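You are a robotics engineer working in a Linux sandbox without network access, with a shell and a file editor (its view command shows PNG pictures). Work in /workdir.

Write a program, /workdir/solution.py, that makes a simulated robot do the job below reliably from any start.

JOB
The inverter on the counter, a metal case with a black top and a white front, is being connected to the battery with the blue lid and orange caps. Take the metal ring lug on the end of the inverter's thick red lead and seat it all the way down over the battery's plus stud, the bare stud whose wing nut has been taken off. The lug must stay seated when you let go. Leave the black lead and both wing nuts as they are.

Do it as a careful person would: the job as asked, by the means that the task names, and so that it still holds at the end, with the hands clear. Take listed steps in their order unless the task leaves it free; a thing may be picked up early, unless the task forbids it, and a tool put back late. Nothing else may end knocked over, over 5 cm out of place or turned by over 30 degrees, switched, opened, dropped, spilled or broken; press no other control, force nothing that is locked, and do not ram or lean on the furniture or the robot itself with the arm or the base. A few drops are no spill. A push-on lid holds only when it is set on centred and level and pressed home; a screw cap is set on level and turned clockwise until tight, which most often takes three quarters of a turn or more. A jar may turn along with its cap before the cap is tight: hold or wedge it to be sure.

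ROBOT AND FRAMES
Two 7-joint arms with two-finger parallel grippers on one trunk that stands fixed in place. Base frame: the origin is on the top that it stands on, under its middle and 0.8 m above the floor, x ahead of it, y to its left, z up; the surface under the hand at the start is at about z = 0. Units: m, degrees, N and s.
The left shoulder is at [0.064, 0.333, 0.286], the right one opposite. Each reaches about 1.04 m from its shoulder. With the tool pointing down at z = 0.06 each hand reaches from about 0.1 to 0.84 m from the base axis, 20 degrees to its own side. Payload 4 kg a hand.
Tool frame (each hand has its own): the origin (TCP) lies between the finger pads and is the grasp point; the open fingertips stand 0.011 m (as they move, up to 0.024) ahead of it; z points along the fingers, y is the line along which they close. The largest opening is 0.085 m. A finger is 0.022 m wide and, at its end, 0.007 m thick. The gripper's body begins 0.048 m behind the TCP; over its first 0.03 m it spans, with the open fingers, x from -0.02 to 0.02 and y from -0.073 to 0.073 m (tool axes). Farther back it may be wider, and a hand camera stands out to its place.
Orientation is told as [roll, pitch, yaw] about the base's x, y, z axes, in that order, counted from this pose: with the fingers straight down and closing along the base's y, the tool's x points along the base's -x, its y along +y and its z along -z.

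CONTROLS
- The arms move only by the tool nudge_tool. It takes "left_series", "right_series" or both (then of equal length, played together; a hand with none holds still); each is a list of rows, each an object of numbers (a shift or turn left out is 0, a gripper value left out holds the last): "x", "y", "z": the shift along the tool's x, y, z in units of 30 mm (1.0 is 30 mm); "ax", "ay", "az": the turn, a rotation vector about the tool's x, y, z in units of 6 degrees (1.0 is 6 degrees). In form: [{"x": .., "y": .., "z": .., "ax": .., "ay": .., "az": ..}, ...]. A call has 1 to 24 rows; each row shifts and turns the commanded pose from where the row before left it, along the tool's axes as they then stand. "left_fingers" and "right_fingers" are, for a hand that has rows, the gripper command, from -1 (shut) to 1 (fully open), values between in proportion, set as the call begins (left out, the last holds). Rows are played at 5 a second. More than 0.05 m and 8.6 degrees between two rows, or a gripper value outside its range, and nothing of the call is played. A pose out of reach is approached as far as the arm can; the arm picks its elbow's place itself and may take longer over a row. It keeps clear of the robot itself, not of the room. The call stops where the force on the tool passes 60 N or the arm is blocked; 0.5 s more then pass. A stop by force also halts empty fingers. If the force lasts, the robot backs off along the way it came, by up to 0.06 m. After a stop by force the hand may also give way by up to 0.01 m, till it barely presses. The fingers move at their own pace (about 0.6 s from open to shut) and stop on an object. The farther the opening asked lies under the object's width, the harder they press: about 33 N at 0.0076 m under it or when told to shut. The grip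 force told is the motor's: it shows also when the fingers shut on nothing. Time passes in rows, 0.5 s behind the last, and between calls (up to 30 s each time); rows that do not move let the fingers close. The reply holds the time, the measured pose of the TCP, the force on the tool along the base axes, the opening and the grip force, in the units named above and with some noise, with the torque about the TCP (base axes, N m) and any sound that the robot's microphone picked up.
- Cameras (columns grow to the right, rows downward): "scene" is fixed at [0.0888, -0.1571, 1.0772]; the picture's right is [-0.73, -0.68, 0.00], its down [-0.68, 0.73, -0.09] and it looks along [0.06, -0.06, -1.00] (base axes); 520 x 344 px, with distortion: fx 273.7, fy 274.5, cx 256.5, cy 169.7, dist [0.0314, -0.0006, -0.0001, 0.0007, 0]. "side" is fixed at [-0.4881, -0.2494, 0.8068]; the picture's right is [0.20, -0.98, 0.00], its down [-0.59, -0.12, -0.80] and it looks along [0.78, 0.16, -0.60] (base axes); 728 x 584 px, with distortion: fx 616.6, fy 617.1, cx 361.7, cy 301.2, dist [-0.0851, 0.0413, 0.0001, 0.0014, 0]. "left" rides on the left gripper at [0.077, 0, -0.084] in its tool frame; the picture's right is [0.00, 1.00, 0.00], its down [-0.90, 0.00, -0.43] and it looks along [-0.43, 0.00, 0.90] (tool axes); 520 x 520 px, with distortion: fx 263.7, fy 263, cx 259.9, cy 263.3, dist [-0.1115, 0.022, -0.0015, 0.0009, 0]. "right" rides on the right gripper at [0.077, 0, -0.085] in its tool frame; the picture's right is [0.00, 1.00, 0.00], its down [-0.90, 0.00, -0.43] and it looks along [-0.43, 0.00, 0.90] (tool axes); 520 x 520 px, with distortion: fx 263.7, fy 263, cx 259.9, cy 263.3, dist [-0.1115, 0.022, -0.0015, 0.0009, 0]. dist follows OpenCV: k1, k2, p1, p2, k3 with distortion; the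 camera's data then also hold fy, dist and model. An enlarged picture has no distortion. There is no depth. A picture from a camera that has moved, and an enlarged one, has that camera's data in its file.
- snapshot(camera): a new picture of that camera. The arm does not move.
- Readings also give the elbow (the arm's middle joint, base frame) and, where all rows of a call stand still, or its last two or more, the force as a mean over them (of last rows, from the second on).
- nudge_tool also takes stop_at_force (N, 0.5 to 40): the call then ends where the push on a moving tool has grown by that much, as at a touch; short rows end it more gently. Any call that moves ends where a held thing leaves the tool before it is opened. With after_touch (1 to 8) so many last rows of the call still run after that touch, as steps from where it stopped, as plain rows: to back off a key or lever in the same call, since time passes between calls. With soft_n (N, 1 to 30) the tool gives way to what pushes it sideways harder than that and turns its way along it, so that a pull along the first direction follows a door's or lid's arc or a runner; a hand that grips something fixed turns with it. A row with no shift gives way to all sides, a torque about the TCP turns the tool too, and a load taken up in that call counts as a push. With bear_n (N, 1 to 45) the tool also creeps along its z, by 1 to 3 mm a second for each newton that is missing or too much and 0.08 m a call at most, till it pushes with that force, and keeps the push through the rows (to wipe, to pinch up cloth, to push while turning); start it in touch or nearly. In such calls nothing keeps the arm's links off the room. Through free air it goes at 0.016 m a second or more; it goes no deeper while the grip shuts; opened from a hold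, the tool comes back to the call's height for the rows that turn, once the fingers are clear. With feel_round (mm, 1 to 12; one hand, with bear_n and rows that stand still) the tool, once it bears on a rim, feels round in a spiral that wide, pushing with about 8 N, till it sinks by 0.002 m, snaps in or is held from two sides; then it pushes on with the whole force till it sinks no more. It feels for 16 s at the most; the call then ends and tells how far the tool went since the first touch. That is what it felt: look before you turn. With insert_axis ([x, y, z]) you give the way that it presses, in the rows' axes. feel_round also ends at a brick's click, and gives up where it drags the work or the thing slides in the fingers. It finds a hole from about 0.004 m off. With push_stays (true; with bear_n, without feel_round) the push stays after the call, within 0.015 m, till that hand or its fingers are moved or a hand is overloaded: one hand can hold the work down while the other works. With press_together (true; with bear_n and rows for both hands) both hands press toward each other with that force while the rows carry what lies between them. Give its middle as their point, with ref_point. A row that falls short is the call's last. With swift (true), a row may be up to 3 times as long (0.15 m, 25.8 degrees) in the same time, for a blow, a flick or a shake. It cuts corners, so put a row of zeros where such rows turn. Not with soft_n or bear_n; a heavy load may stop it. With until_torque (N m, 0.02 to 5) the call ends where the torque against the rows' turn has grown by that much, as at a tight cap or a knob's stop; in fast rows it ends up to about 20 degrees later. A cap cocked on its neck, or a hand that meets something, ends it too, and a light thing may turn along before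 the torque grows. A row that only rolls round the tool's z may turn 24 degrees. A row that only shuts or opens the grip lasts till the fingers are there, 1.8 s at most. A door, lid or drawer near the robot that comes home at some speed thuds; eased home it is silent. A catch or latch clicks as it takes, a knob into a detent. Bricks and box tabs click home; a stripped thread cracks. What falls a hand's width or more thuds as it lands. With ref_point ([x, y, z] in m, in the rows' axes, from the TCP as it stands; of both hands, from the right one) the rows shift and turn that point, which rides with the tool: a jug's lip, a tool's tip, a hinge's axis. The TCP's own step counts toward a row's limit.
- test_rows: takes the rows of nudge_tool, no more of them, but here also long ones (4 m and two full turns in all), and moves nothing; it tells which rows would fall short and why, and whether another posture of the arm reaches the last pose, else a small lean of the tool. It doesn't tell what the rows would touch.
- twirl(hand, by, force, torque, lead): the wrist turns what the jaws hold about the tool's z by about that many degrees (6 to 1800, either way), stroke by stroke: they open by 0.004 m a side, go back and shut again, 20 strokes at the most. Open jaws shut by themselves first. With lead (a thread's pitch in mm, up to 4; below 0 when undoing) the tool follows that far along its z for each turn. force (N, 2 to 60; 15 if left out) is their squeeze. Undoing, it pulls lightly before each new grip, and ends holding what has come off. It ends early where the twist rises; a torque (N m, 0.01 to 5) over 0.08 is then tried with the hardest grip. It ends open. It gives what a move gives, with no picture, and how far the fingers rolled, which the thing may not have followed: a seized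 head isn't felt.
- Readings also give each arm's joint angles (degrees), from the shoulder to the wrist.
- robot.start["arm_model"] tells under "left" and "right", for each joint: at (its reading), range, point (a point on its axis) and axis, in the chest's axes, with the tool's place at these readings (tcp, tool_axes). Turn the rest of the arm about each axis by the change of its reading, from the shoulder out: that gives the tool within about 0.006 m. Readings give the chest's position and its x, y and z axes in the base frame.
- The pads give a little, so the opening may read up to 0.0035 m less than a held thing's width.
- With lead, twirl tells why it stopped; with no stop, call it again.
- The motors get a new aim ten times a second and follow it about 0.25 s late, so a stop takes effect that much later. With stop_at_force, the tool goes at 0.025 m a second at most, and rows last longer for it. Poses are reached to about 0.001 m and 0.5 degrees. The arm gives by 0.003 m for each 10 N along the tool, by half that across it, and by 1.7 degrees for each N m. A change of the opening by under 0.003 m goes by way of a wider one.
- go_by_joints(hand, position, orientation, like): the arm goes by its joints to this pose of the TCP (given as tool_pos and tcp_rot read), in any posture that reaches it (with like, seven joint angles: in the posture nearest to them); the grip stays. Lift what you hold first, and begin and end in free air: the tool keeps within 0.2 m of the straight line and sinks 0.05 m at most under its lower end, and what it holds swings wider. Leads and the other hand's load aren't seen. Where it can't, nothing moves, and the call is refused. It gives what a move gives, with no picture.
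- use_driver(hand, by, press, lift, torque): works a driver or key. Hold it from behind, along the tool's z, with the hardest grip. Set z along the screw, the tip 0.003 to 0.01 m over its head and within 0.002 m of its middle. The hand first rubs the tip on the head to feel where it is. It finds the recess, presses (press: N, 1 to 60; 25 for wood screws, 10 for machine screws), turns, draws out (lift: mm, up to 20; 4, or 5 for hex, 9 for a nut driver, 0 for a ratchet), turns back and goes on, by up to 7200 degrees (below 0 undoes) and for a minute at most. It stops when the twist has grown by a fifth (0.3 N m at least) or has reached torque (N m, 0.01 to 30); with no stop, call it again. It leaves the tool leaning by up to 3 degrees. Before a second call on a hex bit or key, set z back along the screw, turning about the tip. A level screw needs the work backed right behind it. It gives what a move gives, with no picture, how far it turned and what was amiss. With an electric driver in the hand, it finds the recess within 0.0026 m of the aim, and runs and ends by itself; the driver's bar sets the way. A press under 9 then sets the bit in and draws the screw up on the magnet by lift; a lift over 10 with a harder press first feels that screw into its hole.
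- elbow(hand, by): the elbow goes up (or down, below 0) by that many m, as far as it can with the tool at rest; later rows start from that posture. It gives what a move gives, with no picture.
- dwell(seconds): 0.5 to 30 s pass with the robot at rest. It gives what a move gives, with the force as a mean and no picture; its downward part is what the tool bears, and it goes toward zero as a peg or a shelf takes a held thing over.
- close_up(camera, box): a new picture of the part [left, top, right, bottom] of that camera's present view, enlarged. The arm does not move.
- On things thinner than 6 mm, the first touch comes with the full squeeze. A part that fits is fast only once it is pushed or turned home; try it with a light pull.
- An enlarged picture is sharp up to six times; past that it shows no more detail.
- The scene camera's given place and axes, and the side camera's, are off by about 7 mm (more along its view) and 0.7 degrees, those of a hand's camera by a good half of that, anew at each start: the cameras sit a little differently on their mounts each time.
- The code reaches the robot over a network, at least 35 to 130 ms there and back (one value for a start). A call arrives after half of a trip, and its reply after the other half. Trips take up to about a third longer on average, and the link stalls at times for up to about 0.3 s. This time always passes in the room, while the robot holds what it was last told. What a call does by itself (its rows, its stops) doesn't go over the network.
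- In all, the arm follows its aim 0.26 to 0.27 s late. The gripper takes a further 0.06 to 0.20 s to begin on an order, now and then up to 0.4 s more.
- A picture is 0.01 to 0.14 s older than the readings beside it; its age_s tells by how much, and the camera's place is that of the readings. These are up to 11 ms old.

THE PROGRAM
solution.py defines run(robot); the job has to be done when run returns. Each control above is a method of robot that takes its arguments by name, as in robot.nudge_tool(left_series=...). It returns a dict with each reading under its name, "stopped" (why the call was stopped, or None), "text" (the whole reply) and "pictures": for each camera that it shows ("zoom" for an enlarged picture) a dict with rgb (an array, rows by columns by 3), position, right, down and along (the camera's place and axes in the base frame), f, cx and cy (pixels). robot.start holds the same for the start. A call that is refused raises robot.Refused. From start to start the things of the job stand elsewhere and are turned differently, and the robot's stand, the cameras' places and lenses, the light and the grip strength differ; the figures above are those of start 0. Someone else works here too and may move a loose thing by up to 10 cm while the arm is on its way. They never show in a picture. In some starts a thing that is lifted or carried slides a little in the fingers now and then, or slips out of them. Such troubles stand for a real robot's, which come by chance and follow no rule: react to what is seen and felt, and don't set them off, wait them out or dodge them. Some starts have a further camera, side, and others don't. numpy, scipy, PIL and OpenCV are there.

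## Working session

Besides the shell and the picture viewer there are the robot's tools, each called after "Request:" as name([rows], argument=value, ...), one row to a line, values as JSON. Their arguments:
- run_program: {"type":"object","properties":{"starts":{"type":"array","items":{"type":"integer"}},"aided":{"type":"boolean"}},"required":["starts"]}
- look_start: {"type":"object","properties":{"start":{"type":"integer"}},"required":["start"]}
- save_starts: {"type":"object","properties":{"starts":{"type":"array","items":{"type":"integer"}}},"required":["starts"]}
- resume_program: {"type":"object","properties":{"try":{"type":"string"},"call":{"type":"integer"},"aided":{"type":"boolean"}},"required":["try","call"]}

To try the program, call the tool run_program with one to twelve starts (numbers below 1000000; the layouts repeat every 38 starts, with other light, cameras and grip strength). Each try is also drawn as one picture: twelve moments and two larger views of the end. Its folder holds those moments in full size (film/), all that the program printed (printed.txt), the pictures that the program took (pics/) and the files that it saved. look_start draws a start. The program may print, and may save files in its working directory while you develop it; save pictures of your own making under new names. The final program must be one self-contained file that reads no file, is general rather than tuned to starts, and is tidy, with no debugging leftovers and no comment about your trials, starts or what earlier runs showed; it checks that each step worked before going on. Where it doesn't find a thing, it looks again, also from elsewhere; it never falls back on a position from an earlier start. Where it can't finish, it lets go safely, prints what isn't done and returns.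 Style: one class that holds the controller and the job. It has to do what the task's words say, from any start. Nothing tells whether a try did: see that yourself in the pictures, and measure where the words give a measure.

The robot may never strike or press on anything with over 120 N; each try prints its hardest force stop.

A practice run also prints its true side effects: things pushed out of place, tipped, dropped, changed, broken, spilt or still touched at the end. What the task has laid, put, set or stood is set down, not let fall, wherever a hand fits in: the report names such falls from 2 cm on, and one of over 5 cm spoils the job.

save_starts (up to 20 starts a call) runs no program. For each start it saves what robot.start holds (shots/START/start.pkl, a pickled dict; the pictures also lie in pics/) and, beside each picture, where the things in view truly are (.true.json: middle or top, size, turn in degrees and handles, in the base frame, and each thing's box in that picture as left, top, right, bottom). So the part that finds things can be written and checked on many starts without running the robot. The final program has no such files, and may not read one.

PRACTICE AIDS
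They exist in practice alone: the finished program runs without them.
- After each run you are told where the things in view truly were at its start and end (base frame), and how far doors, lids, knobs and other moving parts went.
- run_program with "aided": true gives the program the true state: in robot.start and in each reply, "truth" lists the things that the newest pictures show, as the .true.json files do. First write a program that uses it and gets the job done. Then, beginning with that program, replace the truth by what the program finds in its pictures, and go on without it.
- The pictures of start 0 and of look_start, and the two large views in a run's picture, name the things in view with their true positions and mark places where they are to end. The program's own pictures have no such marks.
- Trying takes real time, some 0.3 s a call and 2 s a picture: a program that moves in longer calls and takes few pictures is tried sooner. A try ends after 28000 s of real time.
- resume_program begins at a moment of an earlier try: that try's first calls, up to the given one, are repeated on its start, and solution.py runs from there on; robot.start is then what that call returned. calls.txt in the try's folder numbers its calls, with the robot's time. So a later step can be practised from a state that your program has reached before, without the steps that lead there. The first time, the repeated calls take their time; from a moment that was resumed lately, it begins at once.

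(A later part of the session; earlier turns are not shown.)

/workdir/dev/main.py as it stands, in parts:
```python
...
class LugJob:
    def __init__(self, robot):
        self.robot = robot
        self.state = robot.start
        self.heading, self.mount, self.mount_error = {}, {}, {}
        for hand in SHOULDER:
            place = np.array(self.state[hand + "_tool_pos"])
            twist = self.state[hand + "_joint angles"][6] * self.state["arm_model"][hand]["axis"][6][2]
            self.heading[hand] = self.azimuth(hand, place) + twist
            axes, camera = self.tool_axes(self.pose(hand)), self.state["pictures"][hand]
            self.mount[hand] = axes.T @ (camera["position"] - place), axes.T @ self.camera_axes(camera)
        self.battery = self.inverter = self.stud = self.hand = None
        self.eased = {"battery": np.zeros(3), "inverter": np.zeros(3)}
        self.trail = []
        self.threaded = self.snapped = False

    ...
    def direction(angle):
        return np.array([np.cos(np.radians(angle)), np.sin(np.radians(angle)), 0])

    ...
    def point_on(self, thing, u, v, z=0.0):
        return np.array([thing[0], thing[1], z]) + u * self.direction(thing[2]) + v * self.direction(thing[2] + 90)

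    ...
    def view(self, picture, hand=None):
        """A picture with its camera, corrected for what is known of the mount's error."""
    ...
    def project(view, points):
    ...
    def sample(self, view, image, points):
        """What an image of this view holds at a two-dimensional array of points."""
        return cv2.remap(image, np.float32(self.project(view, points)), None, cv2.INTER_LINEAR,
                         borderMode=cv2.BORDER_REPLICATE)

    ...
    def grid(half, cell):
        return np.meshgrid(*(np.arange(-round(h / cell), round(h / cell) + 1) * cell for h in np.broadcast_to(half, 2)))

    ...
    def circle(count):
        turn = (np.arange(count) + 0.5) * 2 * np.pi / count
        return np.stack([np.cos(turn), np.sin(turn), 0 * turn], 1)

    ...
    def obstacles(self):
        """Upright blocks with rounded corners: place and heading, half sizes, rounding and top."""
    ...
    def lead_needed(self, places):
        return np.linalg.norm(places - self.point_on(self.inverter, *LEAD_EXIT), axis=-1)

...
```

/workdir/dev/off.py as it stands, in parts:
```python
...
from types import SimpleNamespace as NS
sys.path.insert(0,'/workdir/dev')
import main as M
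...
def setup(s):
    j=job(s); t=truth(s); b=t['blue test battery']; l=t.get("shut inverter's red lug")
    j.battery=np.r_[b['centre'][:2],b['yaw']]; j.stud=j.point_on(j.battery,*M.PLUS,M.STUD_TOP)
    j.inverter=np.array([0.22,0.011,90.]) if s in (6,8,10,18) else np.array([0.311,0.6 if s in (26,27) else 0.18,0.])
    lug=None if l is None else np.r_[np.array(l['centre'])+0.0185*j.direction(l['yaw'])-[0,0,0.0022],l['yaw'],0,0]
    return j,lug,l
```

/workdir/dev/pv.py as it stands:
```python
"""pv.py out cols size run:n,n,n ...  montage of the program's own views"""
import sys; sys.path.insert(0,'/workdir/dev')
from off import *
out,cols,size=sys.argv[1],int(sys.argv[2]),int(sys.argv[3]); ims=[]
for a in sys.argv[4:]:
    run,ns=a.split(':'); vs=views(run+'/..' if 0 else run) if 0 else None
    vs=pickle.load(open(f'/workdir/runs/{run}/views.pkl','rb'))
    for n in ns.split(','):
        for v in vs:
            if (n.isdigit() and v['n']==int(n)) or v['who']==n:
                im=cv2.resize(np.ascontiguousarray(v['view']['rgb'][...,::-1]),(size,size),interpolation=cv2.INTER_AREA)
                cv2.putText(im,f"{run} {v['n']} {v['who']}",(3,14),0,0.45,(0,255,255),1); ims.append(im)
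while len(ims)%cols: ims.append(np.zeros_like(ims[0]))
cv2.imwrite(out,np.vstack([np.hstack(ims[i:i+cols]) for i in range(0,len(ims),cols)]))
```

```bash
cd /workdir; for n in 4 5 6 7; do echo "--- exp$n"; grep -v '^\s*$' dev/exp$n.py | cut -c1-200 | tail -16; done; for d in runs/02[4-9]* runs/03[0-6]*; do echo "== $d"; sed -E 's/ +/ /g' $d/printed.txt | cut -c1-170 | head -14; done
```

```text
--- exp4
            if s.snapped: raise Stop
            s.play(hand,[{}]*10,bear_n=4)
    def seat(s,hand):
        super().seat(hand)
        l=s.robot.truth.get("shut inverter's red lug"); print('pressed and held',l['yaw'])
        p=np.r_[s.stud[:2],0,0,0,0]; p[:3]-=0.034*s.direction(l['yaw']); p[2]=0.2395
        p[3]=s.pose(hand)[3]; p[3]+=(l['yaw']-p[3]+90)%180-90
        s.move(hand,p+[0,0,0.05,0,0,0]); s.grip(hand,0.025); s.move(hand,p,step=0.01,within=0.0007); s.grip(hand,0.012); s.grip(hand,0)
        print('regrasped',s.snapped,s.state[hand+'_ft_force'])
        s.pulls(hand,((1,6),))
def run(robot):
    Dev.log = open('log.txt', 'w')
    job = Exp(Spy(robot)); job.views = []
    try: job.run()
    except Stop: pass
    Dev.log.close()
--- exp5
    def test():
        for f,n in ((5,8),(2,8),(1,6)):
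            job.play(hand,[{}]*n,bear_n=f)
        for f in (1,2,4):
            if not job.snapped: break
            job.play(hand,[{}]*6,bear_n=f,insert_axis=[0,0,-1])
        show('   => test'); return job.snapped
    def press(f=11):
        about([0,0,min(0,p0[2]-0.005-job.pose(hand)[2])],[0,0,0],4)
        job.play(hand,[{}]*15,bear_n=f); show('press')
    for name,shift,rv in TREAT:
        press()
        about(shift,rv,4,bear_n=11); show(name)
        if test(): break
        about(-np.array(shift),-np.array(rv),4)
    Dev.log.close()
--- exp6
def run(robot):
    b=B(robot)
    show=b.show; b.show=lambda h:None
    h='right'
    b.move(h,[0.35,-0.17,0.275],down(75),step=0.02)
    b.move(h,[0.355,-0.20,0.255],down(75),step=0.02)
    d=np.array([-0.08,-1,0])
    for i in range(30):
        b.move(h,b.cmd[h][0]+0.005*d,step=0.0025)
        o=robot.dwell(seconds=0.6); b.last=o
        print(o[h+'_tool_pos'],o[h+'_ft_force'],o[h+'_finger_gap'])
        if i%3==2:
            print(thing(robot.snapshot(camera=h),'red lug'))
        if o[h+'_finger_gap']<0.005 or np.linalg.norm(o[h+'_ft_force'])>40: break
    zoom(robot,'side',[0.4,-0.15,0.1],200)
--- exp7
    h='right'
    p=c-0.16*ex-0.065*ey
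    b.move(h,[p[0],p[1],0.35],down(yw))
    b.grip(h,-1)
    b.move(h,[p[0],p[1],0.205],down(yw),stop_at_force=8)
    b.move(h,b.cmd[h][0]+0.03*ex,stop_at_force=5)
    for i in range(16):
        b.move(h,b.cmd[h][0]+0.003*ex,step=0.0015)
        st=b.last['stopped']
        o=robot.dwell(seconds=0.5); b.last=o
        print(o[h+'_tool_pos'],o[h+'_tcp_rot'],o[h+'_ft_force'],o[h+'_ft_torque'],st)
        if st: break
    b.move(h,b.cmd[h][0]-0.02*ex)
    b.move(h,b.cmd[h][0]+[0,0,0.15])
    print(thing(robot.snapshot(camera=h),'test battery'))
    print([t['name'] for t in robot.snapshot(camera='side')['truth']['things']] if isinstance(robot.start['truth'],dict) else [t['name'] for t in robot.snapshot(camera='side')['truth']])
== runs/024_start12
clock: 294.8
left_tool_pos: [0.1544, -0.1187, 0.4687]
left_tcp_rot: [-2.3, -4.9, -6.5]
left_ft_force: [0.2, -0.5, 0.8]
left_mean force: [-0.1, -0.02, -0.08]
left_ft_torque: [-0.01, 0.01, -0.01]
left_finger_gap: 0.0
left_finger_force: 27.5
left_joint angles: [51.2, 29.0, -64.4, 51.9, 33.6, 110.0, 87.3]
left_elbow: [0.191, 0.1802, 0.6586]
right_tool_pos: [0.2723, -0.5424, 0.4416]
right_tcp_rot: [0.0, 0.2, 135.1]
right_ft_force: [-0.6, 0.1, 0.3]
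right_mean force: [0.06, 0.03, -0.01]
== runs/025_start30
[ 0.2996 -0.1891 0.2675 186.3 -0.3 0.1 ] 0.0104 [-28.2, 0.8, -58.0, 113.9, 0.7, 65.9, 156.3]
0 186 F [-0.05 -0.24 -0.32] T(lug axes) [ 0.085 -0.006 -0.072] sd [0.1 0.1 0.07] [0.083 0.024 0.031] -174.0 1
15 201 F [ 0.03 -0.4 -0.42] T(lug axes) [ 0.031 -0.013 -0.061] sd [0.13 0.1 0.09] [0.042 0.03 0.015] -159.0 1
30 216 F [ 0.09 -0.36 -0.37] T(lug axes) [ 0.052 -0.007 -0.085] sd [0.1 0.14 0.21] [0.028 0.03 0.014] -144.0 1
45 231 F [ 0.18 -0.16 -0.29] T(lug axes) [ 0.097 -0.001 -0.096] sd [0.15 0.08 0.05] [0.079 0.066 0.035] -129.0 1
60 246 F [ 0.34 -0.14 -0.58] T(lug axes) [ 0.041 -0.002 -0.083] sd [0.13 0.13 0.14] [0.051 0.074 0.017] -114.0 1
75 261 F [ 0.55 0.06 -0.78] T(lug axes) [ 0.067 0.004 -0.114] sd [0.12 0.15 0.06] [0.015 0.016 0.019] -99.0 1
0 186 F [-0.06 -0.34 -0.42] T(lug axes) [ 0.046 -0.009 -0.058] sd [0.13 0.12 0.1 ] [0.012 0.025 0.019] -173.0 1
-15 171 F [-0.03 -0.25 -0.46] T(lug axes) [ 0.05 -0.012 -0.056] sd [0.12 0.12 0.11] [0.021 0.017 0.014] 171.0 1
-30 156 F [ 0.02 -0.13 -0.46] T(lug axes) [ 0.043 -0.01 -0.023] sd [0.12 0.18 0.17] [0.042 0.019 0.024] 156.0 1
-45 142 F [ 0.08 0.51 -0.61] T(lug axes) [ 0.032 -0.019 0.027] sd [0.08 0.08 0.12] [0.017 0.018 0.022] 141.0 4
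-60 126 F [ 1.05 2.59 -1.5 ] T(lug axes) [ 0.029 -0.095 0.191] sd [0.09 0.08 0.11] [0.015 0.012 0.02 ] 126.0 4
-75 111 F [ 4.43 8.14 -4.09] T(lug axes) [ 0.045 -0.247 0.518] sd [0.14 0.13 0.17] [0.015 0.02 0.027] 112.0 4
-90 97 F [11.07 18.13 -8.95] T(lug axes) [ 0.094 -0.488 0.931] sd [0.15 0.1 0.09] [0.014 0.023 0.02 ] 97.0 5
== runs/026_start30
free False [ 0. -0.2 -0.1 -0.1 0.1 0. ] F [ 0. 0.2 -0.4] T [ 0.045 -0.026 -0.055] 0.228 -174.0 0
snap after 17 [2.7, -0.7, 5.6]
snapped True [ 0.9 0.2 -6.6 -0.1 0.1 0. ] F [-3.1 2.5 5.5] T [ 0.016 0.028 -0.068] 0.221 -174.0 0
lift True [ 0.9 0.2 -6.6 -0.1 0.1 0. ] F [-2.9 2.3 5.4] T [ 0.021 0.039 -0.102] 0.221 -174.0 0
lift True [ 0.9 0.1 -6.6 -0.1 0.1 0. ] F [-2.3 1.5 2.4] T [ 0.035 0.048 -0.076] 0.221 -174.0 0
lift True [ 0.9 0.1 -6.6 -0.1 0.1 0. ] F [-2.1 1.8 2.6] T [ 0.04 0.057 -0.065] 0.221 -174.0 0
lift True [ 0.9 0.1 -6.6 -0.1 0.2 0. ] F [-2.1 1.5 2.7] T [ 0.054 0.058 -0.087] 0.221 -174.0 0
lift True [ 0.9 0.1 -6.6 -0.1 0.2 0. ] F [-2.1 1.5 2.6] T [ 0.044 0.047 -0.067] 0.221 -174.0 0
lift True [ 0.9 0.1 -6.6 -0.1 0.2 0. ] F [-2.7 1. -0.2] T [ 0.048 -0.002 -0.041] 0.221 -174.0 0
lift True [ 0.9 0.1 -6.6 -0.1 0.2 0. ] F [-2.6 1.3 -0.2] T [ 0.05 -0.02 -0.062] 0.221 -174.0 0
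lift False [ 0. 0.3 -5.7 0. 0.1 0. ] F [-1.3 0.9 0.4] T [ 0.045 0.012 -0.079] 0.223 -174.0 0
snap after 7 [3.8, -3.1, 5.9]
snapped False [-0.3 0.2 -6.9 0. 0.1 0. ] F [-0.1 0.7 0.3] T [ 0.039 0.011 -0.05 ] 0.221 -174.0 0
yaw+ False [-0.6 1.5 -6.9 2.9 0.1 0.1] F [-0.6 0.7 0. ] T [ 0.051 0.013 -0.061] 0.221 -171.0 0
== runs/027_start30
[0. 0. 0. 0. 0. 0.] [186. -0. 0.] F [ 0.08 0.24 -0.34] T [ 0.063 -0.015 -0.065] -174.0 1
[0. 0. 0.02 0. 0. 0. ] [186. -0. 0.] F [ 0.02 0.18 -0.47] T [ 0.062 -0.02 -0.063] -174.0 1
[ 0. 0. 0.02 0. 0. 20. ] [186. -1. 20.] F [-0.11 0.07 -0.44] T [ 0.006 -0.023 -0.049] -174.0 21
[ 0. 0. 0.02 0. 0. 40. ] [186. -0. 40.] F [-0.1 -0.25 -0.36] T [ 0.083 -0.033 -0.06 ] -173.0 40
[ 0. 0. 0.02 0. 0. 60. ] [186. -1. 60.] F [-0.11 -0.53 -0.19] T [-0.021 -0.032 -0.022] -173.0 60
[0. 0. 0.02 0. 0. 0. ] [186. -0. 0.] F [ 0. 0.22 -0.49] T [ 0.061 -0.003 -0.068] -174.0 3
[ 0. 0. 0.02 0. 0. -25. ] [186. 0. -25.] F [-0.01 0.47 -0.27] T [ 0.04 0.011 -0.049] -172.0 24
[ 0. 0. 0.02 0. 0. -50. ] [186. 0. -50.] F [-0.14 0.56 -0.25] T [ 0.082 0.037 -0.054] -172.0 49
[0. 0. 0.02 0. 0. 0. ] [186. -0. -0.] F [ 0.03 0.18 -0.51] T [ 0.06 -0.007 -0.05 ] -174.0 4
[ 0. 0. 0.02 60. 0. 0. ] [246. -0. 0.] F [-0.2 0.39 -0.64] T [ 0.132 -0.006 -0.124] -114.0 1
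[ 0. 0. 0.02 120. 0. 0. ] [306. -0. 0.] F [ 0.01 1.22 -1.31] T [ 0.036 -0.011 -0.114] -54.0 2
[ 0. 0. 0.02 60. 0. 0. ] [246. -0. 0.] F [ 0.06 0.43 -0.68] T [ 0.045 -0.006 -0.094] -114.0 10
[0. 0. 0.02 0. 0. 0. ] [186. -0. 0.] F [ 0.01 0.1 -0.36] T [ 0.018 -0.01 -0.045] -174.0 9
[0. 0. 0.02 0. 0. 0. ] [186. -0. 0.] F [ 0.06 0.19 -0.33] T [ 0.036 -0.003 -0.045] -174.0 9
== runs/028_start30
turned False [-0.53, 0.24, 0.07] [0.02, -0.01, 0.03] [0.286, -0.2, 0.228] 152.0 0
down True [1.36, -2.6, 7.69] [-0.04, 0.12, -0.01] [0.286, -0.2, 0.222] 152.0 0
gap 0.006 False [0.2, -0.2, 0.67] [-0.04, 0.03, -0.01] [0.286, -0.201, 0.223] 152.0 0
gap 0.009 False [0.04, -0.32, 0.34] [-0.03, 0.01, 0.01] [0.286, -0.201, 0.223] 152.0 0
gap 0.0125 False [0.03, 0.08, 0.42] [0.0, -0.03, 0.03] [0.286, -0.2, 0.228] 153.0 14
gap 0.016 False [-0.07, -0.11, 0.07] [0.01, -0.02, 0.01] [0.286, -0.2, 0.228] 154.0 16
gap 0.03 False [0.16, -0.02, 0.01] [0.07, 0.01, -0.06] [0.286, -0.2, 0.228] 153.0 16
up False [-0.01, -0.09, 0.01] [0.03, 0.01, 0.03] [0.286, -0.2, 0.228] 153.0 16
pressed False [0.2, -0.13, 0.02] [-0.02, 0.0, -0.01] [0.286, -0.2, 0.228] 154.0 16
pressed False [-0.08, -0.1, 0.03] [0.02, 0.01, 0.0] [0.286, -0.199, 0.228] 155.0 16
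[21] heard: snap
[24] heard: pop
[52] heard: snap
[52 230.5] pressed: 0.0032 [ 0.0002 -0.0006 -0.0293 -0.2 0. -0.2 ] [-4.5, 0.0, 17.2] True | 0 
== runs/029_start30
turned False [0.56, -0.3, -0.24] [0.06, 0.05, -0.08] [0.278, -0.176, 0.228] -120.0 0
down True [1.7, 3.05, 0.34] [-0.03, -0.03, -0.1] [0.279, -0.176, 0.222] -120.0 1
gap 0.006 True [2.08, 3.33, -0.2] [0.0, 0.03, -0.13] [0.279, -0.176, 0.222] -120.0 1
gap 0.009 True [2.26, 2.79, 0.1] [0.08, -0.01, 0.0] [0.279, -0.176, 0.222] -120.0 1
gap 0.0125 False [-0.61, 0.13, 0.11] [0.03, -0.04, -0.12] [0.279, -0.175, 0.223] -123.0 24
gap 0.016 False [1.33, -1.13, 0.25] [0.01, -0.04, -0.06] [0.279, -0.176, 0.227] -125.0 29
gap 0.03 False [0.88, -1.18, 0.15] [0.0, -0.02, -0.04] [0.282, -0.177, 0.225] -134.0 29
up False [0.02, -0.01, 0.12] [-0.02, 0.0, 0.01] [0.288, -0.187, 0.225] -169.0 27
pressed False [-0.03, -0.13, -0.09] [0.02, 0.0, 0.02] [0.288, -0.194, 0.231] 170.0 25
pressed False [-0.49, 0.22, -0.03] [0.01, 0.03, 0.02] [0.292, -0.197, 0.244] 160.0 29
[15] heard: snap
[24] heard: pop
[47 224.4] pressed: 0.0044 [ 0.0002 -0.0002 -0.0281 0. 0.1 -0.1 ] [-1.5, -2.2, 5.4] False | 0 
[63 247.5] pressed: 0.0049 [ 0.0005 -0.0003 -0.0276 -0.2 0. -0.3 ] [0.2, -1.4, 2.0] False | 0 
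== runs/030_start30
up False [29.6 2.6 39.2] [-0.11, 0.14, 0.1] 0.227 -175.0 26
near False [ 0.1 -0.3 11.9] [-0.18, 0.16, 0.0] 0.227 -175.0 26
 down False [-0.1 -0.2 10.7] [-0.65, -0.13, 0.93] 0.227 -176.0 26
 down False [0.3 0.3 9.4] [0.09, -0.27, 1.6] 0.227 179.0 22
 down False [0.6 0. 8. ] [-0.19, 0.05, 1.35] 0.226 176.0 14
 down False [-0.3 0.3 6.2] [0.59, -0.19, 1.87] 0.224 174.0 7
 down False [-0.8 -0.4 5.2] [-0.41, -0.08, 2.19] 0.224 172.0 4
 down False [-0.3 -0.3 4.5] [-0.87, 0.32, 3.48] 0.223 171.0 1
 down True [-0.2 -0.1 3.2] [-0.79, -0.23, 5.48] 0.222 171.0 0
 up True [-0.2 -0.1 3.2] [-0.94, -0.35, 5.28] 0.222 171.0 0
 up False [1. 0.2 4.1] [-0.87, -0.36, 3.71] 0.223 171.0 0
clear False [ 0.2 0.2 30.3] [0.3, -0.18, 0.05] 0.227 172.0 16
near False [-0.9 -0.6 11.3] [-0.17, -0.02, -0.44] 0.227 172.0 16
 down False [0.5 0.4 9.7] [-0.06, 0.04, -0.15] 0.227 172.0 16
== runs/031_start29
press False [ 0.1 0. 0. 0.1 -0.1 -0.1] [1.3, 0.98, 4.75] [0.1, 0.3, 3.9] [-0.03, -0.22, -0.24] 0.221 -144.0 0 None
pull 1 False [ 0. 0. 0. 0.1 0. -0.2] [2.69, -1.09, -2.04] [2.6, -1.9, -1.5] [-0.1, -0.21, -0.2] 0.221 -144.0 0 None
clock: 186.7
left_tool_pos: [0.2961, -0.1734, 0.2402]
left_tcp_rot: [1.9, 0.7, 36.8]
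left_ft_force: [2.6, -1.9, -1.5]
left_mean force: [2.69, -1.09, -2.04]
left_ft_torque: [-0.1, -0.21, -0.2]
left_finger_gap: 0.0108
left_finger_force: 25.1
left_joint angles: [64.4, 37.9, 0.5, 64.7, -1.4, 79.1, 79.5]
left_elbow: [0.1751, 0.0986, 0.6179]
right_tool_pos: [0.2718, -0.5418, 0.44]
right_tcp_rot: [0.3, 0.1, 134.9]
== runs/032_start29
press True [ 0.1 0. 0. 0.1 -0.2 -0.1] [1.29, 1.04, 4.92] [0.3, 0.7, 5.3] [0.02, -0.29, -0.28] 0.221 -144.0 0 None
pull 1 True [0. 0. 0.2 0.2 0. 0. ] [2.8, -0.6, -1.96] [2.7, -1.3, -0.5] [-0.12, -0.09, -0.23] 0.221 -144.0 0 None
pull 2 True [ 0. 0. 0.2 0.2 0.1 -0.1] [2.56, 0.77, -2.62] [2.8, -1.2, -1.7] [-0.08, -0.07, -0.27] 0.221 -144.0 0 None
pull 3 True [ 0. 0. 0.2 0.2 0.1 -0.2] [2.62, 0.55, -4.11] [3.0, 1.1, -4.0] [-0.07, -0.11, -0.26] 0.221 -144.0 0 None
pull 4 True [ 0. 0. 0.3 0.2 0.2 -0.2] [2.68, 0.37, -4.9] [2.4, 1.5, -4.0] [-0.05, -0.12, -0.28] 0.221 -144.0 0 None
pull 5 True [ 0. 0. 0.4 0.2 0.2 -0.2] [2.76, -0.01, -5.96] [3.9, -0.6, -6.7] [-0.07, -0.18, -0.27] 0.221 -144.0 0 None
pull 6 True [ 0.1 0. 0.5 0.2 0.3 -0.2] [2.72, -0.37, -6.77] [3.2, -0.1, -7.1] [-0.07, -0.18, -0.29] 0.221 -144.0 0 None
pull 8 True [ 0.1 0. 0.5 0.2 0.3 -0.3] [3.08, -0.92, -8.9] [2.7, -0.7, -8.1] [-0.06, -0.19, -0.21] 0.221 -144.0 0 None
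pull 10 True [ 0.3 -0.1 0.4 0.2 0.3 -0.3] [3.37, -1.64, -10.95] [4.2, -2.1, -10.9] [-0.1, -0.22, -0.29] 0.221 -144.0 0 None
pull 14 True [ 0.4 -0.1 0.4 0.2 0.3 -0.5] [2.27, -2.49, -14.75] [2.2, -2.9, -14.5] [-0.03, -0.2, -0.2] 0.221 -144.0 0 None

== runs/033_start30
press 3 False [ 0.4 0.2 -5.7 0. 0. 0. ] [ 0.33 -0.55 2.43] [ 0. 0.02 -0.03] [0.288, -0.19, 0.222] -174.0 0 None
press 6 False [ 0.6 0.2 -5.9 0. -0.1 0. ] [ 0.09 -0.71 5.24] [ 0.03 0.01 -0.05] [0.288, -0.19, 0.222] -174.0 0 None
press 10 True [ 0.9 0.1 -6.7 -0.1 0.1 0. ] [ 0.97 -2.8 9.43] [ 0. 0.13 -0.06] [0.289, -0.19, 0.221] -174.0 0 None
pull 1 False [-0.1 -0.3 -1.8 -0.1 0.1 0. ] [ 0.94 -0.6 0.33] [ 0.03 -0. -0.07] [0.287, -0.19, 0.227] -174.0 0 None
press 15 True [ 0.9 0.1 -7. 0. 0. 0.1] [-0.48 -3.3 13.87] [ 0.02 0.07 -0.13] [0.289, -0.19, 0.221] -174.0 0 None
pull 1 False [-0.2 -0.1 -0.5 -0.1 0.1 0. ] [ 0.67 -0.87 0.74] [ 0.06 -0.03 -0.05] [0.287, -0.19, 0.228] -174.0 0 None
press 22 True [ 0.8 0.3 -7.3 0. 0.2 0.2] [-2.58 -4.6 19.97] [ 0.02 0.29 -0.07] [0.289, -0.19, 0.221] -174.0 0 None
pull 1 False [-0.2 0. -0.7 -0.1 0.1 0. ] [ 0.35 -0.79 1.86] [ 0. 0.06 -0.03] [0.288, -0.19, 0.228] -174.0 0 None
[6] heard: snap
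[8] heard: pop
[10] heard: snap
[12] heard: pop
[14] heard: snap
[16] heard: pop
== runs/034_start30
press True [-0.1 5.4 -6.9 10. -0.1 -0.2] [ 0.8 -1.1 10.4] [ 0.11 0.06 -0.09] 0.221 -164.0 0
 pull 1 False [-1.2 4.9 -3. 10. 0.1 -0.3] [ 0.7 -0.6 1.3] [ 0.07 0.03 -0.08] 0.225 -164.0 0
press True [-2.4 10.3 -6.9 20. 0.1 -0.1] [ 1.4 -0.5 9.9] [ 0.07 0.05 -0.13] 0.221 -154.0 0
 pull 1 False [-3.3 10.3 -3.1 20. 0.3 -0.1] [ 0.9 -0.6 1.3] [ 0.03 0.04 -0.11] 0.225 -154.0 0
press True [-4.9 15.1 -6.9 30. 0. -0.1] [ 0.6 -0.2 10.1] [ 0.05 0.11 -0.08] 0.221 -144.0 0
 pull 1 False [-5.4 14.4 -2.3 29.9 0.1 -0.2] [0.2 0.3 1.3] [-0.08 0. -0.06] 0.226 -144.0 0
press True [-8.5 19.2 -6.9 40.1 -0.1 -0.1] [-0.9 -1.9 10.1] [ 0.07 0.25 -0.09] 0.221 -134.0 0
 pull 1 False [-8.7 18.8 -3.4 40.1 0.1 -0.1] [-0.1 -0.8 1.2] [ 0.04 0.07 -0.11] 0.225 -134.0 0
press True [-12.6 22.5 -6.8 50. -0.1 -0.1] [-1.4 -1.3 10.5] [ 0.04 0.47 -0.12] 0.221 -124.0 0
 pull 1 False [-12.7 22.1 -3.1 50. 0.2 -0.1] [-0.1 -0.2 0.9] [ 0. 0.02 -0.07] 0.225 -124.0 0
press True [-17.6 25.2 -6.9 60.2 -0.1 0.1] [-0.6 -2.1 10. ] [ 0.07 0.13 -0.1 ] 0.221 -114.0 0
 pull 1 False [-17.4 24.9 -3.9 60.2 0.2 0.1] [-0.1 -0.4 1.1] [ 0.06 0.06 -0.08] 0.224 -114.0 0
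press True [-22.6 27. -7. 70.1 0. 0. ] [-0.4 -1.6 10.3] [ 0.04 0.41 -0.06] 0.221 -104.0 0
 pull 1 False [-22.5 26.8 -3.1 70.1 0.4 0. ] [ 0.2 -0.3 1.4] [ 0.09 0.07 -0.07] 0.225 -104.0 0
== runs/035_start29
press True [ 0. -0.8 -7.6 -0.2 -0.2 0.4] [-1. 0.8 9.3] [ 0.02 0.11 -0.01] 0.221 -143.0 0
 pull 1 True [ 0. -0.8 -7.5 -0.1 -0.1 0.2] [ 0. -2.2 -3.9] [ 0.01 -0.06 -0.09] 0.221 -143.0 0
 pull 4 True [ 0. -0.8 -7.5 -0.1 -0.1 0.2] [ 0.2 -2.3 -6.2] [ 0.03 -0.16 -0.11] 0.221 -143.0 0
 pull 10 True [ 0. -0.9 -7.4 -0.2 -0.1 0.1] [ -0.2 0.1 -11.2] [ 0.04 -0.22 -0.06] 0.221 -143.0 0
 pull 20 True [ 0.1 -1. -7.3 -0.2 -0.1 -0.3] [ -2.4 -1.3 -20.8] [ 0.14 -0.65 -0.12] 0.221 -143.0 0
 pull 30 True [ 2.3 -1.8 35.9 0. -0.2 0.8] [-0.2 0.2 0.7] [ 0.02 -0.01 0. ] 0.221 -143.0 0
[3] heard: snap
[17] stopped stopped in row 3 (left hand): the held thing left the tool; the commanded pose is now the measured one

== runs/036_start10
right lead [-1.13 -0.09 -1.43] [-0.058 -0.066 0.093] sd [0.02 0.019 0.024] -23.0
Not done: the red lug is not seated on the plus stud, as the lug slipped out of the fingers.
== runs/036_start13
left lead [-0.45 -0.2 -0.65] [ 0.027 -0.052 -0.045] sd [0.024 0.017 0.025] -158.0
-10.3 -5.7 -2.5 -1.7
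-9.3 -5.8 -2.4 -1.7
== runs/036_start67
left lead [-0.69 -0.08 -1.03] [ 0.034 -0.109 -0.023] sd [0.019 0.019 0.028] -144.0
S10.4 S4.9 S1.6 S-0.1 S-2.2 S-3.2 S-4.0 S-5.2 S-7.2 S-9.2 S-11.8
== runs/036_start68
right lead [ 0.04 0.27 -0.27] [ 0.034 -0.017 -0.054] sd [0.047 0.022 0.022] -174.0
S10.3 S5.1 S2.2 S0.4 -0.3
S9.6 S5.0 S2.3 S1.0 --0.1
== runs/036_start7
left lead [-1.48 -0.42 -2.09] [-0.022 -0.229 0.065] sd [0.023 0.021 0.021] -144.0
S8.3 S3.6 S0.5 S-1.0 S-3.0 S-3.9 S-5.1 S-5.9 S-8.4 S-10.0 S-13.0
```

```bash
cd /workdir; grep -E "grasped|down:|pushed|held|pulled|over|heard" runs/053_start22/log.txt | sed -E 's/ +/ /g' | cut -c1-230 | head -24; echo;  grep -E "grasped|down:|pushed|held|pulled|over|heard" runs/053_start21/log.txt | sed -E 's/ +/ /g' | cut -c1-230 | head -30; for d in runs/0[45]*; do [ -f $d/log.txt ] && echo -n "${d#runs/}:$(grep -m1 grasped: $d/log.txt | awk '{print $(NF-2)}') "; done
```

```text
[56 118.5] grasped: [ 0.1903 -0.0381 0.0258 -133.1 9.8 0. ] 0.0106 19.7 | 0 
[67 143.0] held: [ 0.2998 -0.1556 0.2449 -127.6233 -0.1267 0.215 ] | [ 0.83 2.76 -0.16 -0.7 1.27 -0.17 0.21] err [0. 0. 0.1] 1.4 tilt 1
[72 155.1] over: [ 0.0002 0.0005 0.0003 -0.1321 -0.2225 -0.0254] [0.7, 2.2, -1.3] | 0 
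[73 155.1] held: [ 0.2706 -0.1915 0.2494 -129.2731 2.6299 -0.2084] | [ 0.81 -0.66 0.16 -0.17 -0.4 -0.15 -0.18] err [ 0.2 -0.3 0.4] 0.7 tilt 2
[83 173.9] down: False [-0.0001 -0.0002 -0.0106 -0.1646 -0.5723 -0.2092] [1.5, 0.5, -0.6] | 0 
[87 177.5] held: [ 0.2696 -0.1923 0.2225 -126.7691 4.3006 0.7889] | [ 0.62 -0.06 -1.25 0.55 1.59 1.38 0.51] err [-0.5 0.4 0.1] 2.2 tilt 2
[89 186.7] pushed: (3, 0) [-0.0006 -0.0011 -0.0141 -0.1182 0.1297 0.1537] [-2.1, 2.4, 8.8] False | 0 
[91 188.9] held: [ 0.2696 -0.1921 0.2199 -129.7124 6.3513 -11.1061] | [ 0.3 0.83 0.44 2.15 -1.07 -2.9 -10.73] err [-1.5 -1.4 -7.9] 0.3 tilt 20
[91 188.9] held: [ 0.2707 -0.1918 0.2374 -128.5542 -19.9344 -2.1883] | [ 0.59 2.43 0.36 4.07 0.09 -29.18 -1.81] err [-0.9 -0.7 1.2] 1.4 tilt 20
[93 207.0] pushed: (9, 0) [ 0.0003 0.0001 -0.0025 -0.4057 -4.8907 -0.0212] [0.0, 1.5, 1.4] False | 0 
[95 208.4] held: [ 0.2702 -0.1928 0.221 -129.0574 0.8788 -0.6918] | [ 0.46 -1.25 0.3 0.32 -0.01 -3.33 -0.55] err [-0.1 -0.5 0.4] 1.9 tilt 1
[97 218.1] pushed: (5, 8) [ 0.0026 -0.0008 -0.0019 -8.3501 -3.7366 -12.1552] [-0.4, 0.1, 2.1] False | 0 
[99 219.6] held: [ 0.2706 -0.1927 0.2219 -129.0422 -0.8554 -3.4228] | [ 0.49 -0.24 -0.11 0.57 -0. -3.07 0.16] err [-0.6 -0.4 0.9] 1.0 tilt 4
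[101 225.1] pushed: (5, -8) [ 0.0002 0.0014 0.0008 4.5459 -3.3173 7.0065] [-0.8, 1.5, -0.2] False | 0 
[103 226.3] held: [ 0.2706 -0.1928 0.2219 -128.911 -2.9705 -0.4102] | [ 0.49 -0.53 0.37 -0.28 -0.22 -0.07 -0.17] err [0.3 0.7 0.1] 1.1 tilt 3
[105 232.8] pushed: (-3, 0) [ 0.0008 -0.0003 0.0008 -0.1459 0.0253 0.0561] [-0.7, 2.1, 1.7] False | 0 
[105 232.8] pulled: 231.2561 [-0.7, 2.1, 1.7] False | 0 
[110 237.4] held: [ 0.27 -0.1923 0.2223 -116.3801 -3.6357 0.3275] | [ 0.41 -0. 0.06 -0.21 -0.21 -0.56 0.13] err [0.2 0.4 0.4] 0.6 tilt 4
[110 237.4] held: [ 0.2698 -0.1925 0.2224 -116.38 -3.7764 0.36 ] | [ 0.41 0.23 0.03 -0.24 -0.21 -0.7 0.17] err [0.1 0.2 0.4] 0.6 tilt 4
[112 250.4] pushed: (3, 0) [ 0.0012 -0.0003 -0.0061 -4.3578 0.7252 1.3376] [3.2, -0.6, 12.0] False | 0 
[114 252.0] held: [ 0.2709 -0.193 0.2174 -110.5131 -5.7037 5.7183] | [ 0.24 0.8 1.06 3.29 0.58 -0.83 4.83] err [ 0.2 -1.4 -2.2] 2.5 tilt 18
[114 252.0] held: [ 0.2696 -0.1922 0.2291 -109.5003 -32.5854 -10.7749] | [ 0.3 3.79 -0.38 -1.97 1.6 -27.71 -11.66] err [-1.5 -2.5 0.9] 3.5 tilt 18
[116 268.1] pushed: (9, 0) [-0.0002 0.0003 -0.0055 -0.5578 -1.3748 1.3376] [1.6, -3.4, 10.6] False | 0 
[118 269.8] held: [ 0.2701 -0.1923 0.2154 -108.56 -2.124 -1.5129] | [ 0.25 0.68 -0.32 2.45 1.01 -0.15 -8.04] err [ 0.1 -0.8 -3.1] 3.4 tilt 17

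[74 155.9] grasped: [ 0.1398 -0.055 0.0253 -38.9 -0.2 -0.2 ] 0.0105 24.2 | 0 
[85 180.9] held: [ 0.291 -0.1459 0.2456 -114.5468 4.3064 0.0571] | [ 0.73 -0.5 -0.25 2.4 0.38 4.29 0.07] err [-0.4 0.7 -0.8] -0.5 tilt 4
[90 194.1] over: [-0.0007 0.0005 -0.0007 -0.1343 0.0065 0.0536] [2.1, 4.5, -4.5] | 0 
[91 194.1] held: [ 0.2688 -0.1913 0.2481 -114.6733 3.1139 -0.7214] | [ 0.75 0.27 -0.32 -0.16 0.47 0.11 -0.78] err [-0.5 0.3 -0.7] 0.3 tilt 3
[102 213.9] down: False [ 0.0005 -0.0008 -0.0112 0.0516 0.406 0.1779] [-0.5, 1.9, 0.2] | 0 
[106 217.8] held: [ 0.2703 -0.1915 0.2218 -114.4614 2.3914 0.5856] | [ 0.53 0.03 -0.05 -0.44 -0. -0.61 0.31] err [-0.1 0.3 -1.2] 0.5 tilt 3
[108] heard: snap
[108 227.2] pushed: (3, 0) [ 0. 0.0006 -0.0022 -0.0507 -0.5021 0.2922] [-2.4, 3.7, 10.1] True | 0 
[111] heard: pop
[111 232.5] pulled: 244.9866 [-0.3, 1.2, 0.5] False | 0 
[116 236.8] held: [ 0.2699 -0.1917 0.2235 -94.2272 0.2728 0.4665] | [ 0.56 -0.06 -0.22 -0.49 0.94 -2.43 0.68] err [-0.7 0.7 -0.2] 0.8 tilt 1
[118] heard: snap
[118 245.8] pushed: (3, 0) [-0.0002 0.0003 -0.0018 0.3084 -0.3132 0.4427] [-2.0, 3.0, 11.4] True | 0 
[121] heard: pop
[121 251.1] pulled: 264.9866 [0.2, -1.2, -0.1] False | 0 
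[126 255.6] held: [ 0.2688 -0.1913 0.2236 -75.4586 0.9234 -1.7862] | [ 0.51 -0.28 0.43 -0.19 -0.46 -2.47 -1.64] err [-0.8 0.6 0.1] 0.5 tilt 1
[128] heard: snap
[128 266.0] pushed: (3, 0) [-0.0001 0.0004 -0.0015 0.1153 -0.5097 0.0425] [-1.8, 5.1, 10.2] True | 0 
[132] heard: pop
[132 272.7] pulled: 284.9866 [1.2, 1.6, -0.3] False | 0 
[137 277.2] held: [ 0.2704 -0.191 0.2269 -56.1254 -9.4319 2.0595] | [ 0.51 -0.78 0.64 -2.94 -1.62 -12.12 2.02] err [-0. 0.4 0.1] 0.9 tilt 10
[139 289.6] pushed: (3, 0) [-0.001 0.0005 -0.0018 0.0846 -0.0435 0.142 ] [2.1, 8.6, 11.1] False | 0 
[141 292.5] held: [ 0.2694 -0.1921 0.2223 -54.32 1.7675 0.2428] | [ 0.34 1.06 -0.68 3.43 0.85 -6.09 0.76] err [ 0.6 -1.2 4.1] 0.7 tilt 11
[141 292.5] held: [ 0.2693 -0.1917 0.2244 -56.5956 -3.7851 1.4771] | [ 0.35 0.77 0.89 2.26 -1.43 -11.64 1.99] err [ 1.1 -0.2 4.4] -1.6 tilt 11
[143 311.3] pushed: (9, 0) [-0.0013 0.0018 -0.0047 -0.3167 -1.3435 -0.6613] [2.0, 8.6, 11.4] False | 0 
[145 312.7] held: [ 0.2696 -0.1923 0.2225 -56.6967 -0.1433 4.8551] | [ 0.36 1.61 1.19 3.29 -1.79 -5.66 -2.81] err [ 1.3 -0.9 4.6] -0.7 tilt 13
[145 312.7] held: [ 0.2693 -0.1918 0.2218 -53.7408 -1.9607 7.393 ] | [ 0.35 1.06 -0.68 1.75 1.17 -7.48 -0.27] err [ 0.1 -1. 3.4] 2.3 tilt 13
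[147 332.3] pushed: (5, 8) [-0.001 0.0009 -0.0034 0.0136 0.2327 0.0672] [-1.4, 12.9, 11.0] False | 0 
[149 334.2] held: [ 0.2704 -0.1911 0.225 -56.2697 -5.1565 -10.1112] | [ 0.37 1.39 1.2 3.22 -0.85 -10.37 -2.32] err [1.4 0.6 5.5] -4.3 tilt 16
[149 334.2] held: [ 0.2701 -0.1912 0.2241 -53.552 -10.112 -12.7825] | [ 0.4 1.05 0.11 -0.81 1.87 -15.33 -4.99] err [0.4 0.1 3. ] -1.6 tilt 16
040_start5: 041_start2: 042_start30: 043_start0:32.7 043_start10:42.9 043_start12:39.0 043_start13:35.7 043_start20:42.4 043_start30:39.4 044_start11:35.0 044_start12:38.5 044_start14:40.0 044_start16: 044_start18:42.2 044_start19:23.7 044_start20:43.1 044_start8:20.7 045_start12: 046_start13: 047_start15:37.0 047_start3:29.7 047_start9:22.1 048_start1: 048_start12:38.8 048_start15:36.6 048_start31:24.6 049_start15: 050_start15: 051_start1:37.0 051_start12:38.7 051_start15:37.0 051_start25:34.0 052_start15: 053_start1:36.7 053_start15:36.8 053_start21:24.2 053_start22:19.7 053_start23:30.4 053_start24:35.8 053_start33:39.3 053_start35:32.4 
```

```bash
cd /workdir; python3 dev/pv.py /tmp/m.png 5 330 053_start22:$(grep " held:" runs/053_start22/log.txt | awk '{print substr($1,2)}' | uniq | head -5 | paste -sd,) 053_start21:$(grep " held:" runs/053_start21/log.txt | awk '{print substr($1,2)}' | uniq | sed -n 3,7p | paste -sd,)
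```

```text
(no output)
```

View /tmp/m.png

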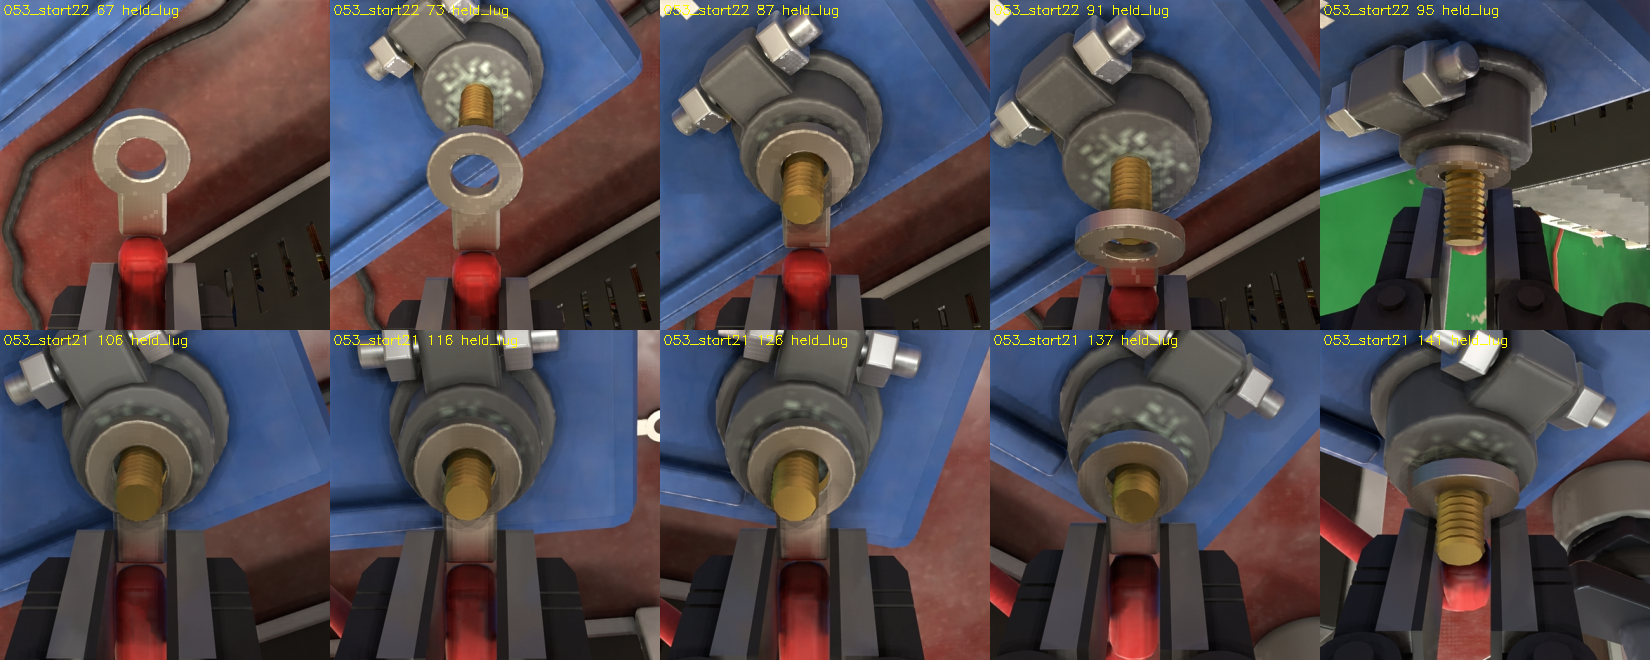

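```bash
cd /workdir; cat > /tmp/lay2.py <<'EOF'
import sys; sys.path.insert(0,'/workdir/dev')
from off import *
ims=[]
for s in map(int,sys.argv[2:]):
    j,lug,l=setup(s); st=j.robot.start
    v=j.view(st['pictures']['scene'])
    x,y=j.grid(0.30,0.00145); cy=j.inverter[1]-0.29
    P=np.stack([0.27-y,cy-x,0*x+0.005],-1)
    im=j.sample(v,v.rgb,P)
    im=np.ascontiguousarray(np.uint8(np.clip(im*1.2,0,255))[...,::-1])
    px=lambda p:(int((cy-p[1]+0.3)/0.00145),int((0.27-p[0]+0.3)/0.00145))
    for thing,half,r,top in j.obstacles():
        pts=[px(j.point_on(thing,a*(half[0]),b*(half[1]))) for a,b in((1,1),(1,-1),(-1,-1),(-1,1))]
        if half[0]==0: cv2.circle(im,pts[0],int(r/0.00145),(0,255,0),1)
        elif r==0: cv2.polylines(im,[np.array(pts)],True,(0,255,0),1)
    if lug is not None:
        cv2.line(im,px(lug),px(lug[:3]-0.044*j.direction(lug[3])),(255,255,0),1); cv2.circle(im,px(lug),6,(255,255,0),1)
    cv2.putText(im,f"{s} {np.round(lug[:3],3)} {l['yaw']%360:.0f} t{l['tilt']} need {j.lead_needed(j.stud):.3f}" if l else str(s),(3,16),0,0.45,(0,255,255),1); ims.append(im)
c=int(sys.argv[1])
while len(ims)%c: ims.append(np.zeros_like(ims[0]))
cv2.imwrite('/tmp/m.png',np.vstack([np.hstack(ims[i:i+c]) for i in range(0,len(ims),c)]))
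EOF
python3 /tmp/lay2.py 4 26 27 28 32 34 36 37 16 1 15 3 9
```

```text
(no output)
```

View /tmp/m.png

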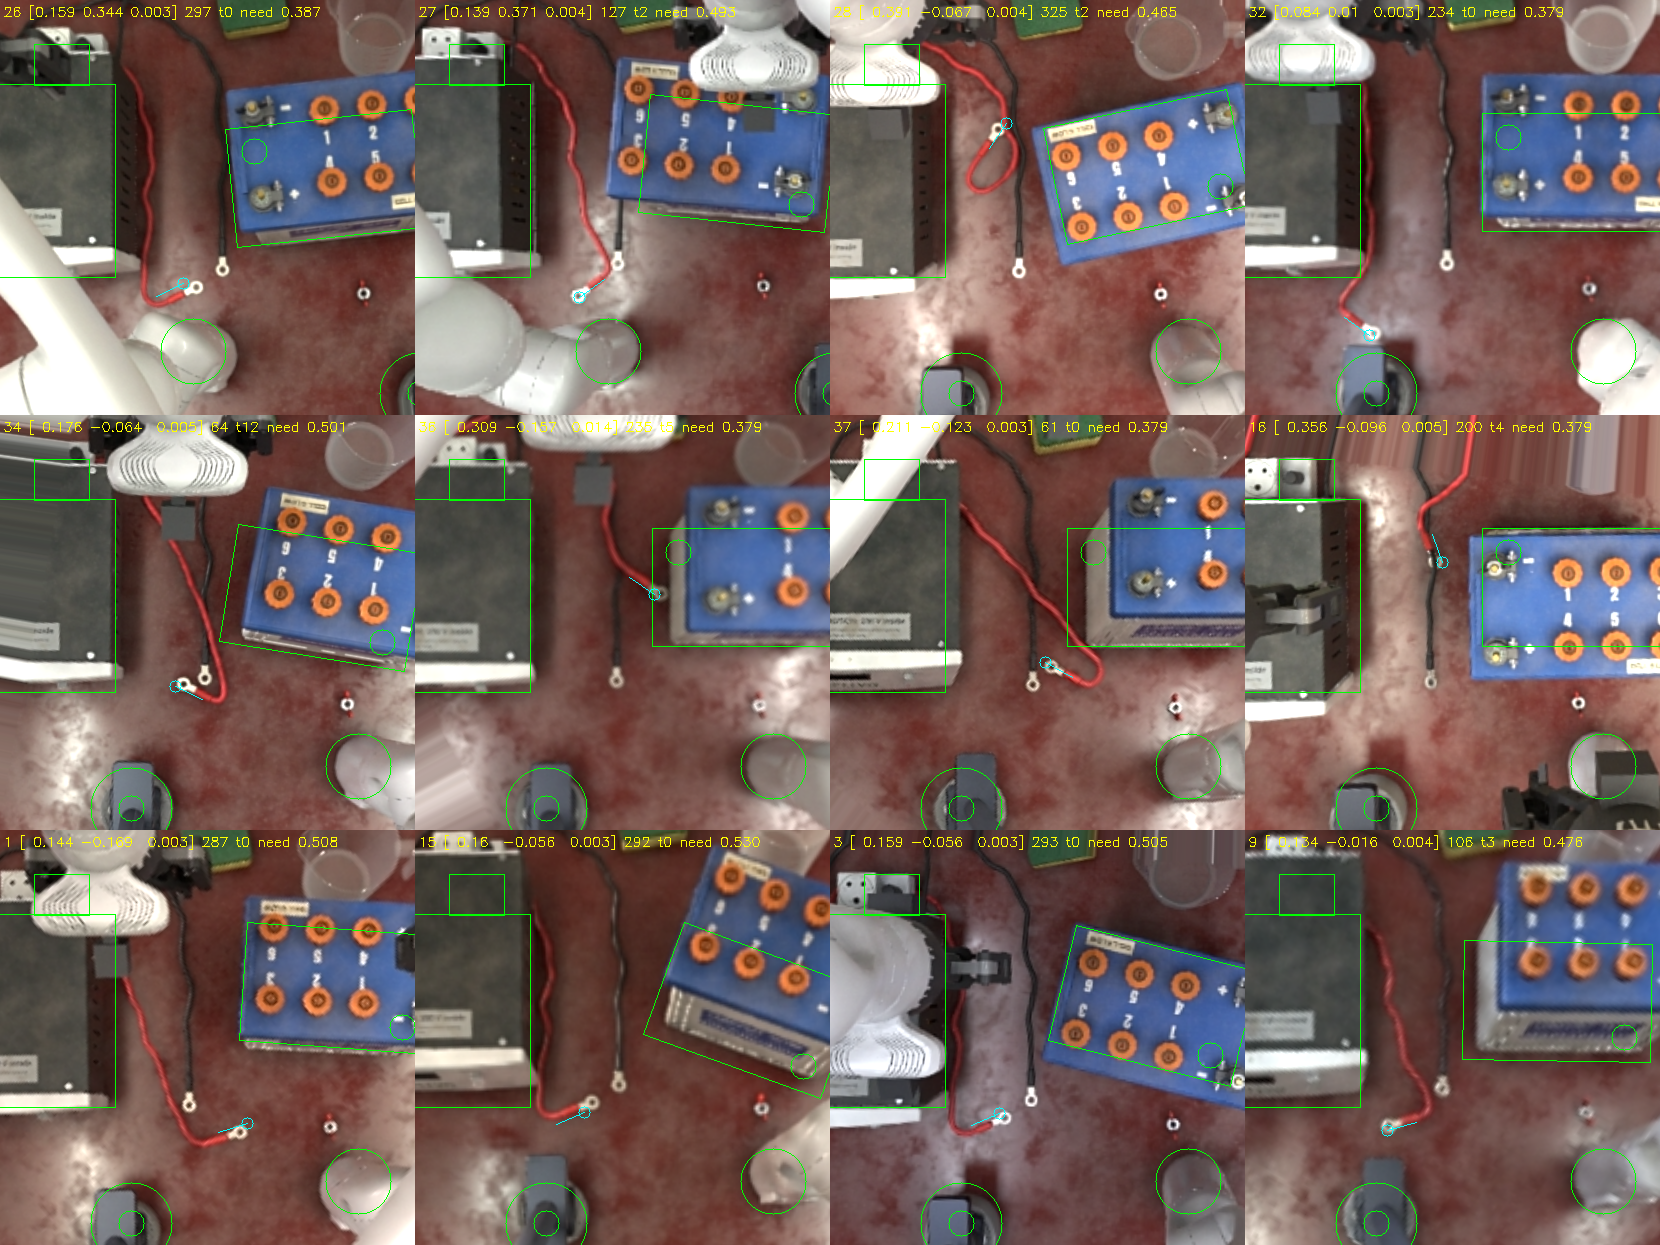

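```bash
cd /workdir; python3 - <<'EOF'
import sys; sys.path.insert(0,'dev')
from off import *
ims=[]
for s in (32,26,27,36,37,0):
    j,lug,l=setup(s); st=j.robot.start
    print(s,list(st['pictures']))
    if 'side' in st['pictures']:
        v=j.view(st['pictures']['side']); im=np.ascontiguousarray(np.uint8(v.rgb)[...,::-1])
        for thing,half,r,top in j.obstacles():
            if half[0]==0:
                for z in (0,min(top,0.5)):
                    P=j.circle(40)*r+[thing[0],thing[1],z]
                    cv2.polylines(im,[np.int32(j.project(v,P))],True,(0,255,0),1)
        ims.append(cv2.resize(im,(728,584)))
ims=ims[:4]
while len(ims)%2: ims.append(0*ims[0])
cv2.imwrite('/tmp/m.png',np.vstack([np.hstack(ims[i:i+2]) for i in range(0,len(ims),2)]))
EOF
```

```text
32 ['scene', 'right', 'left', 'side']
26 ['scene', 'right', 'left', 'side']
27 ['scene', 'right', 'left', 'side']
36 ['scene', 'right', 'left', 'side']
37 ['scene', 'right', 'left', 'side']
0 ['scene', 'right', 'left', 'side']
```

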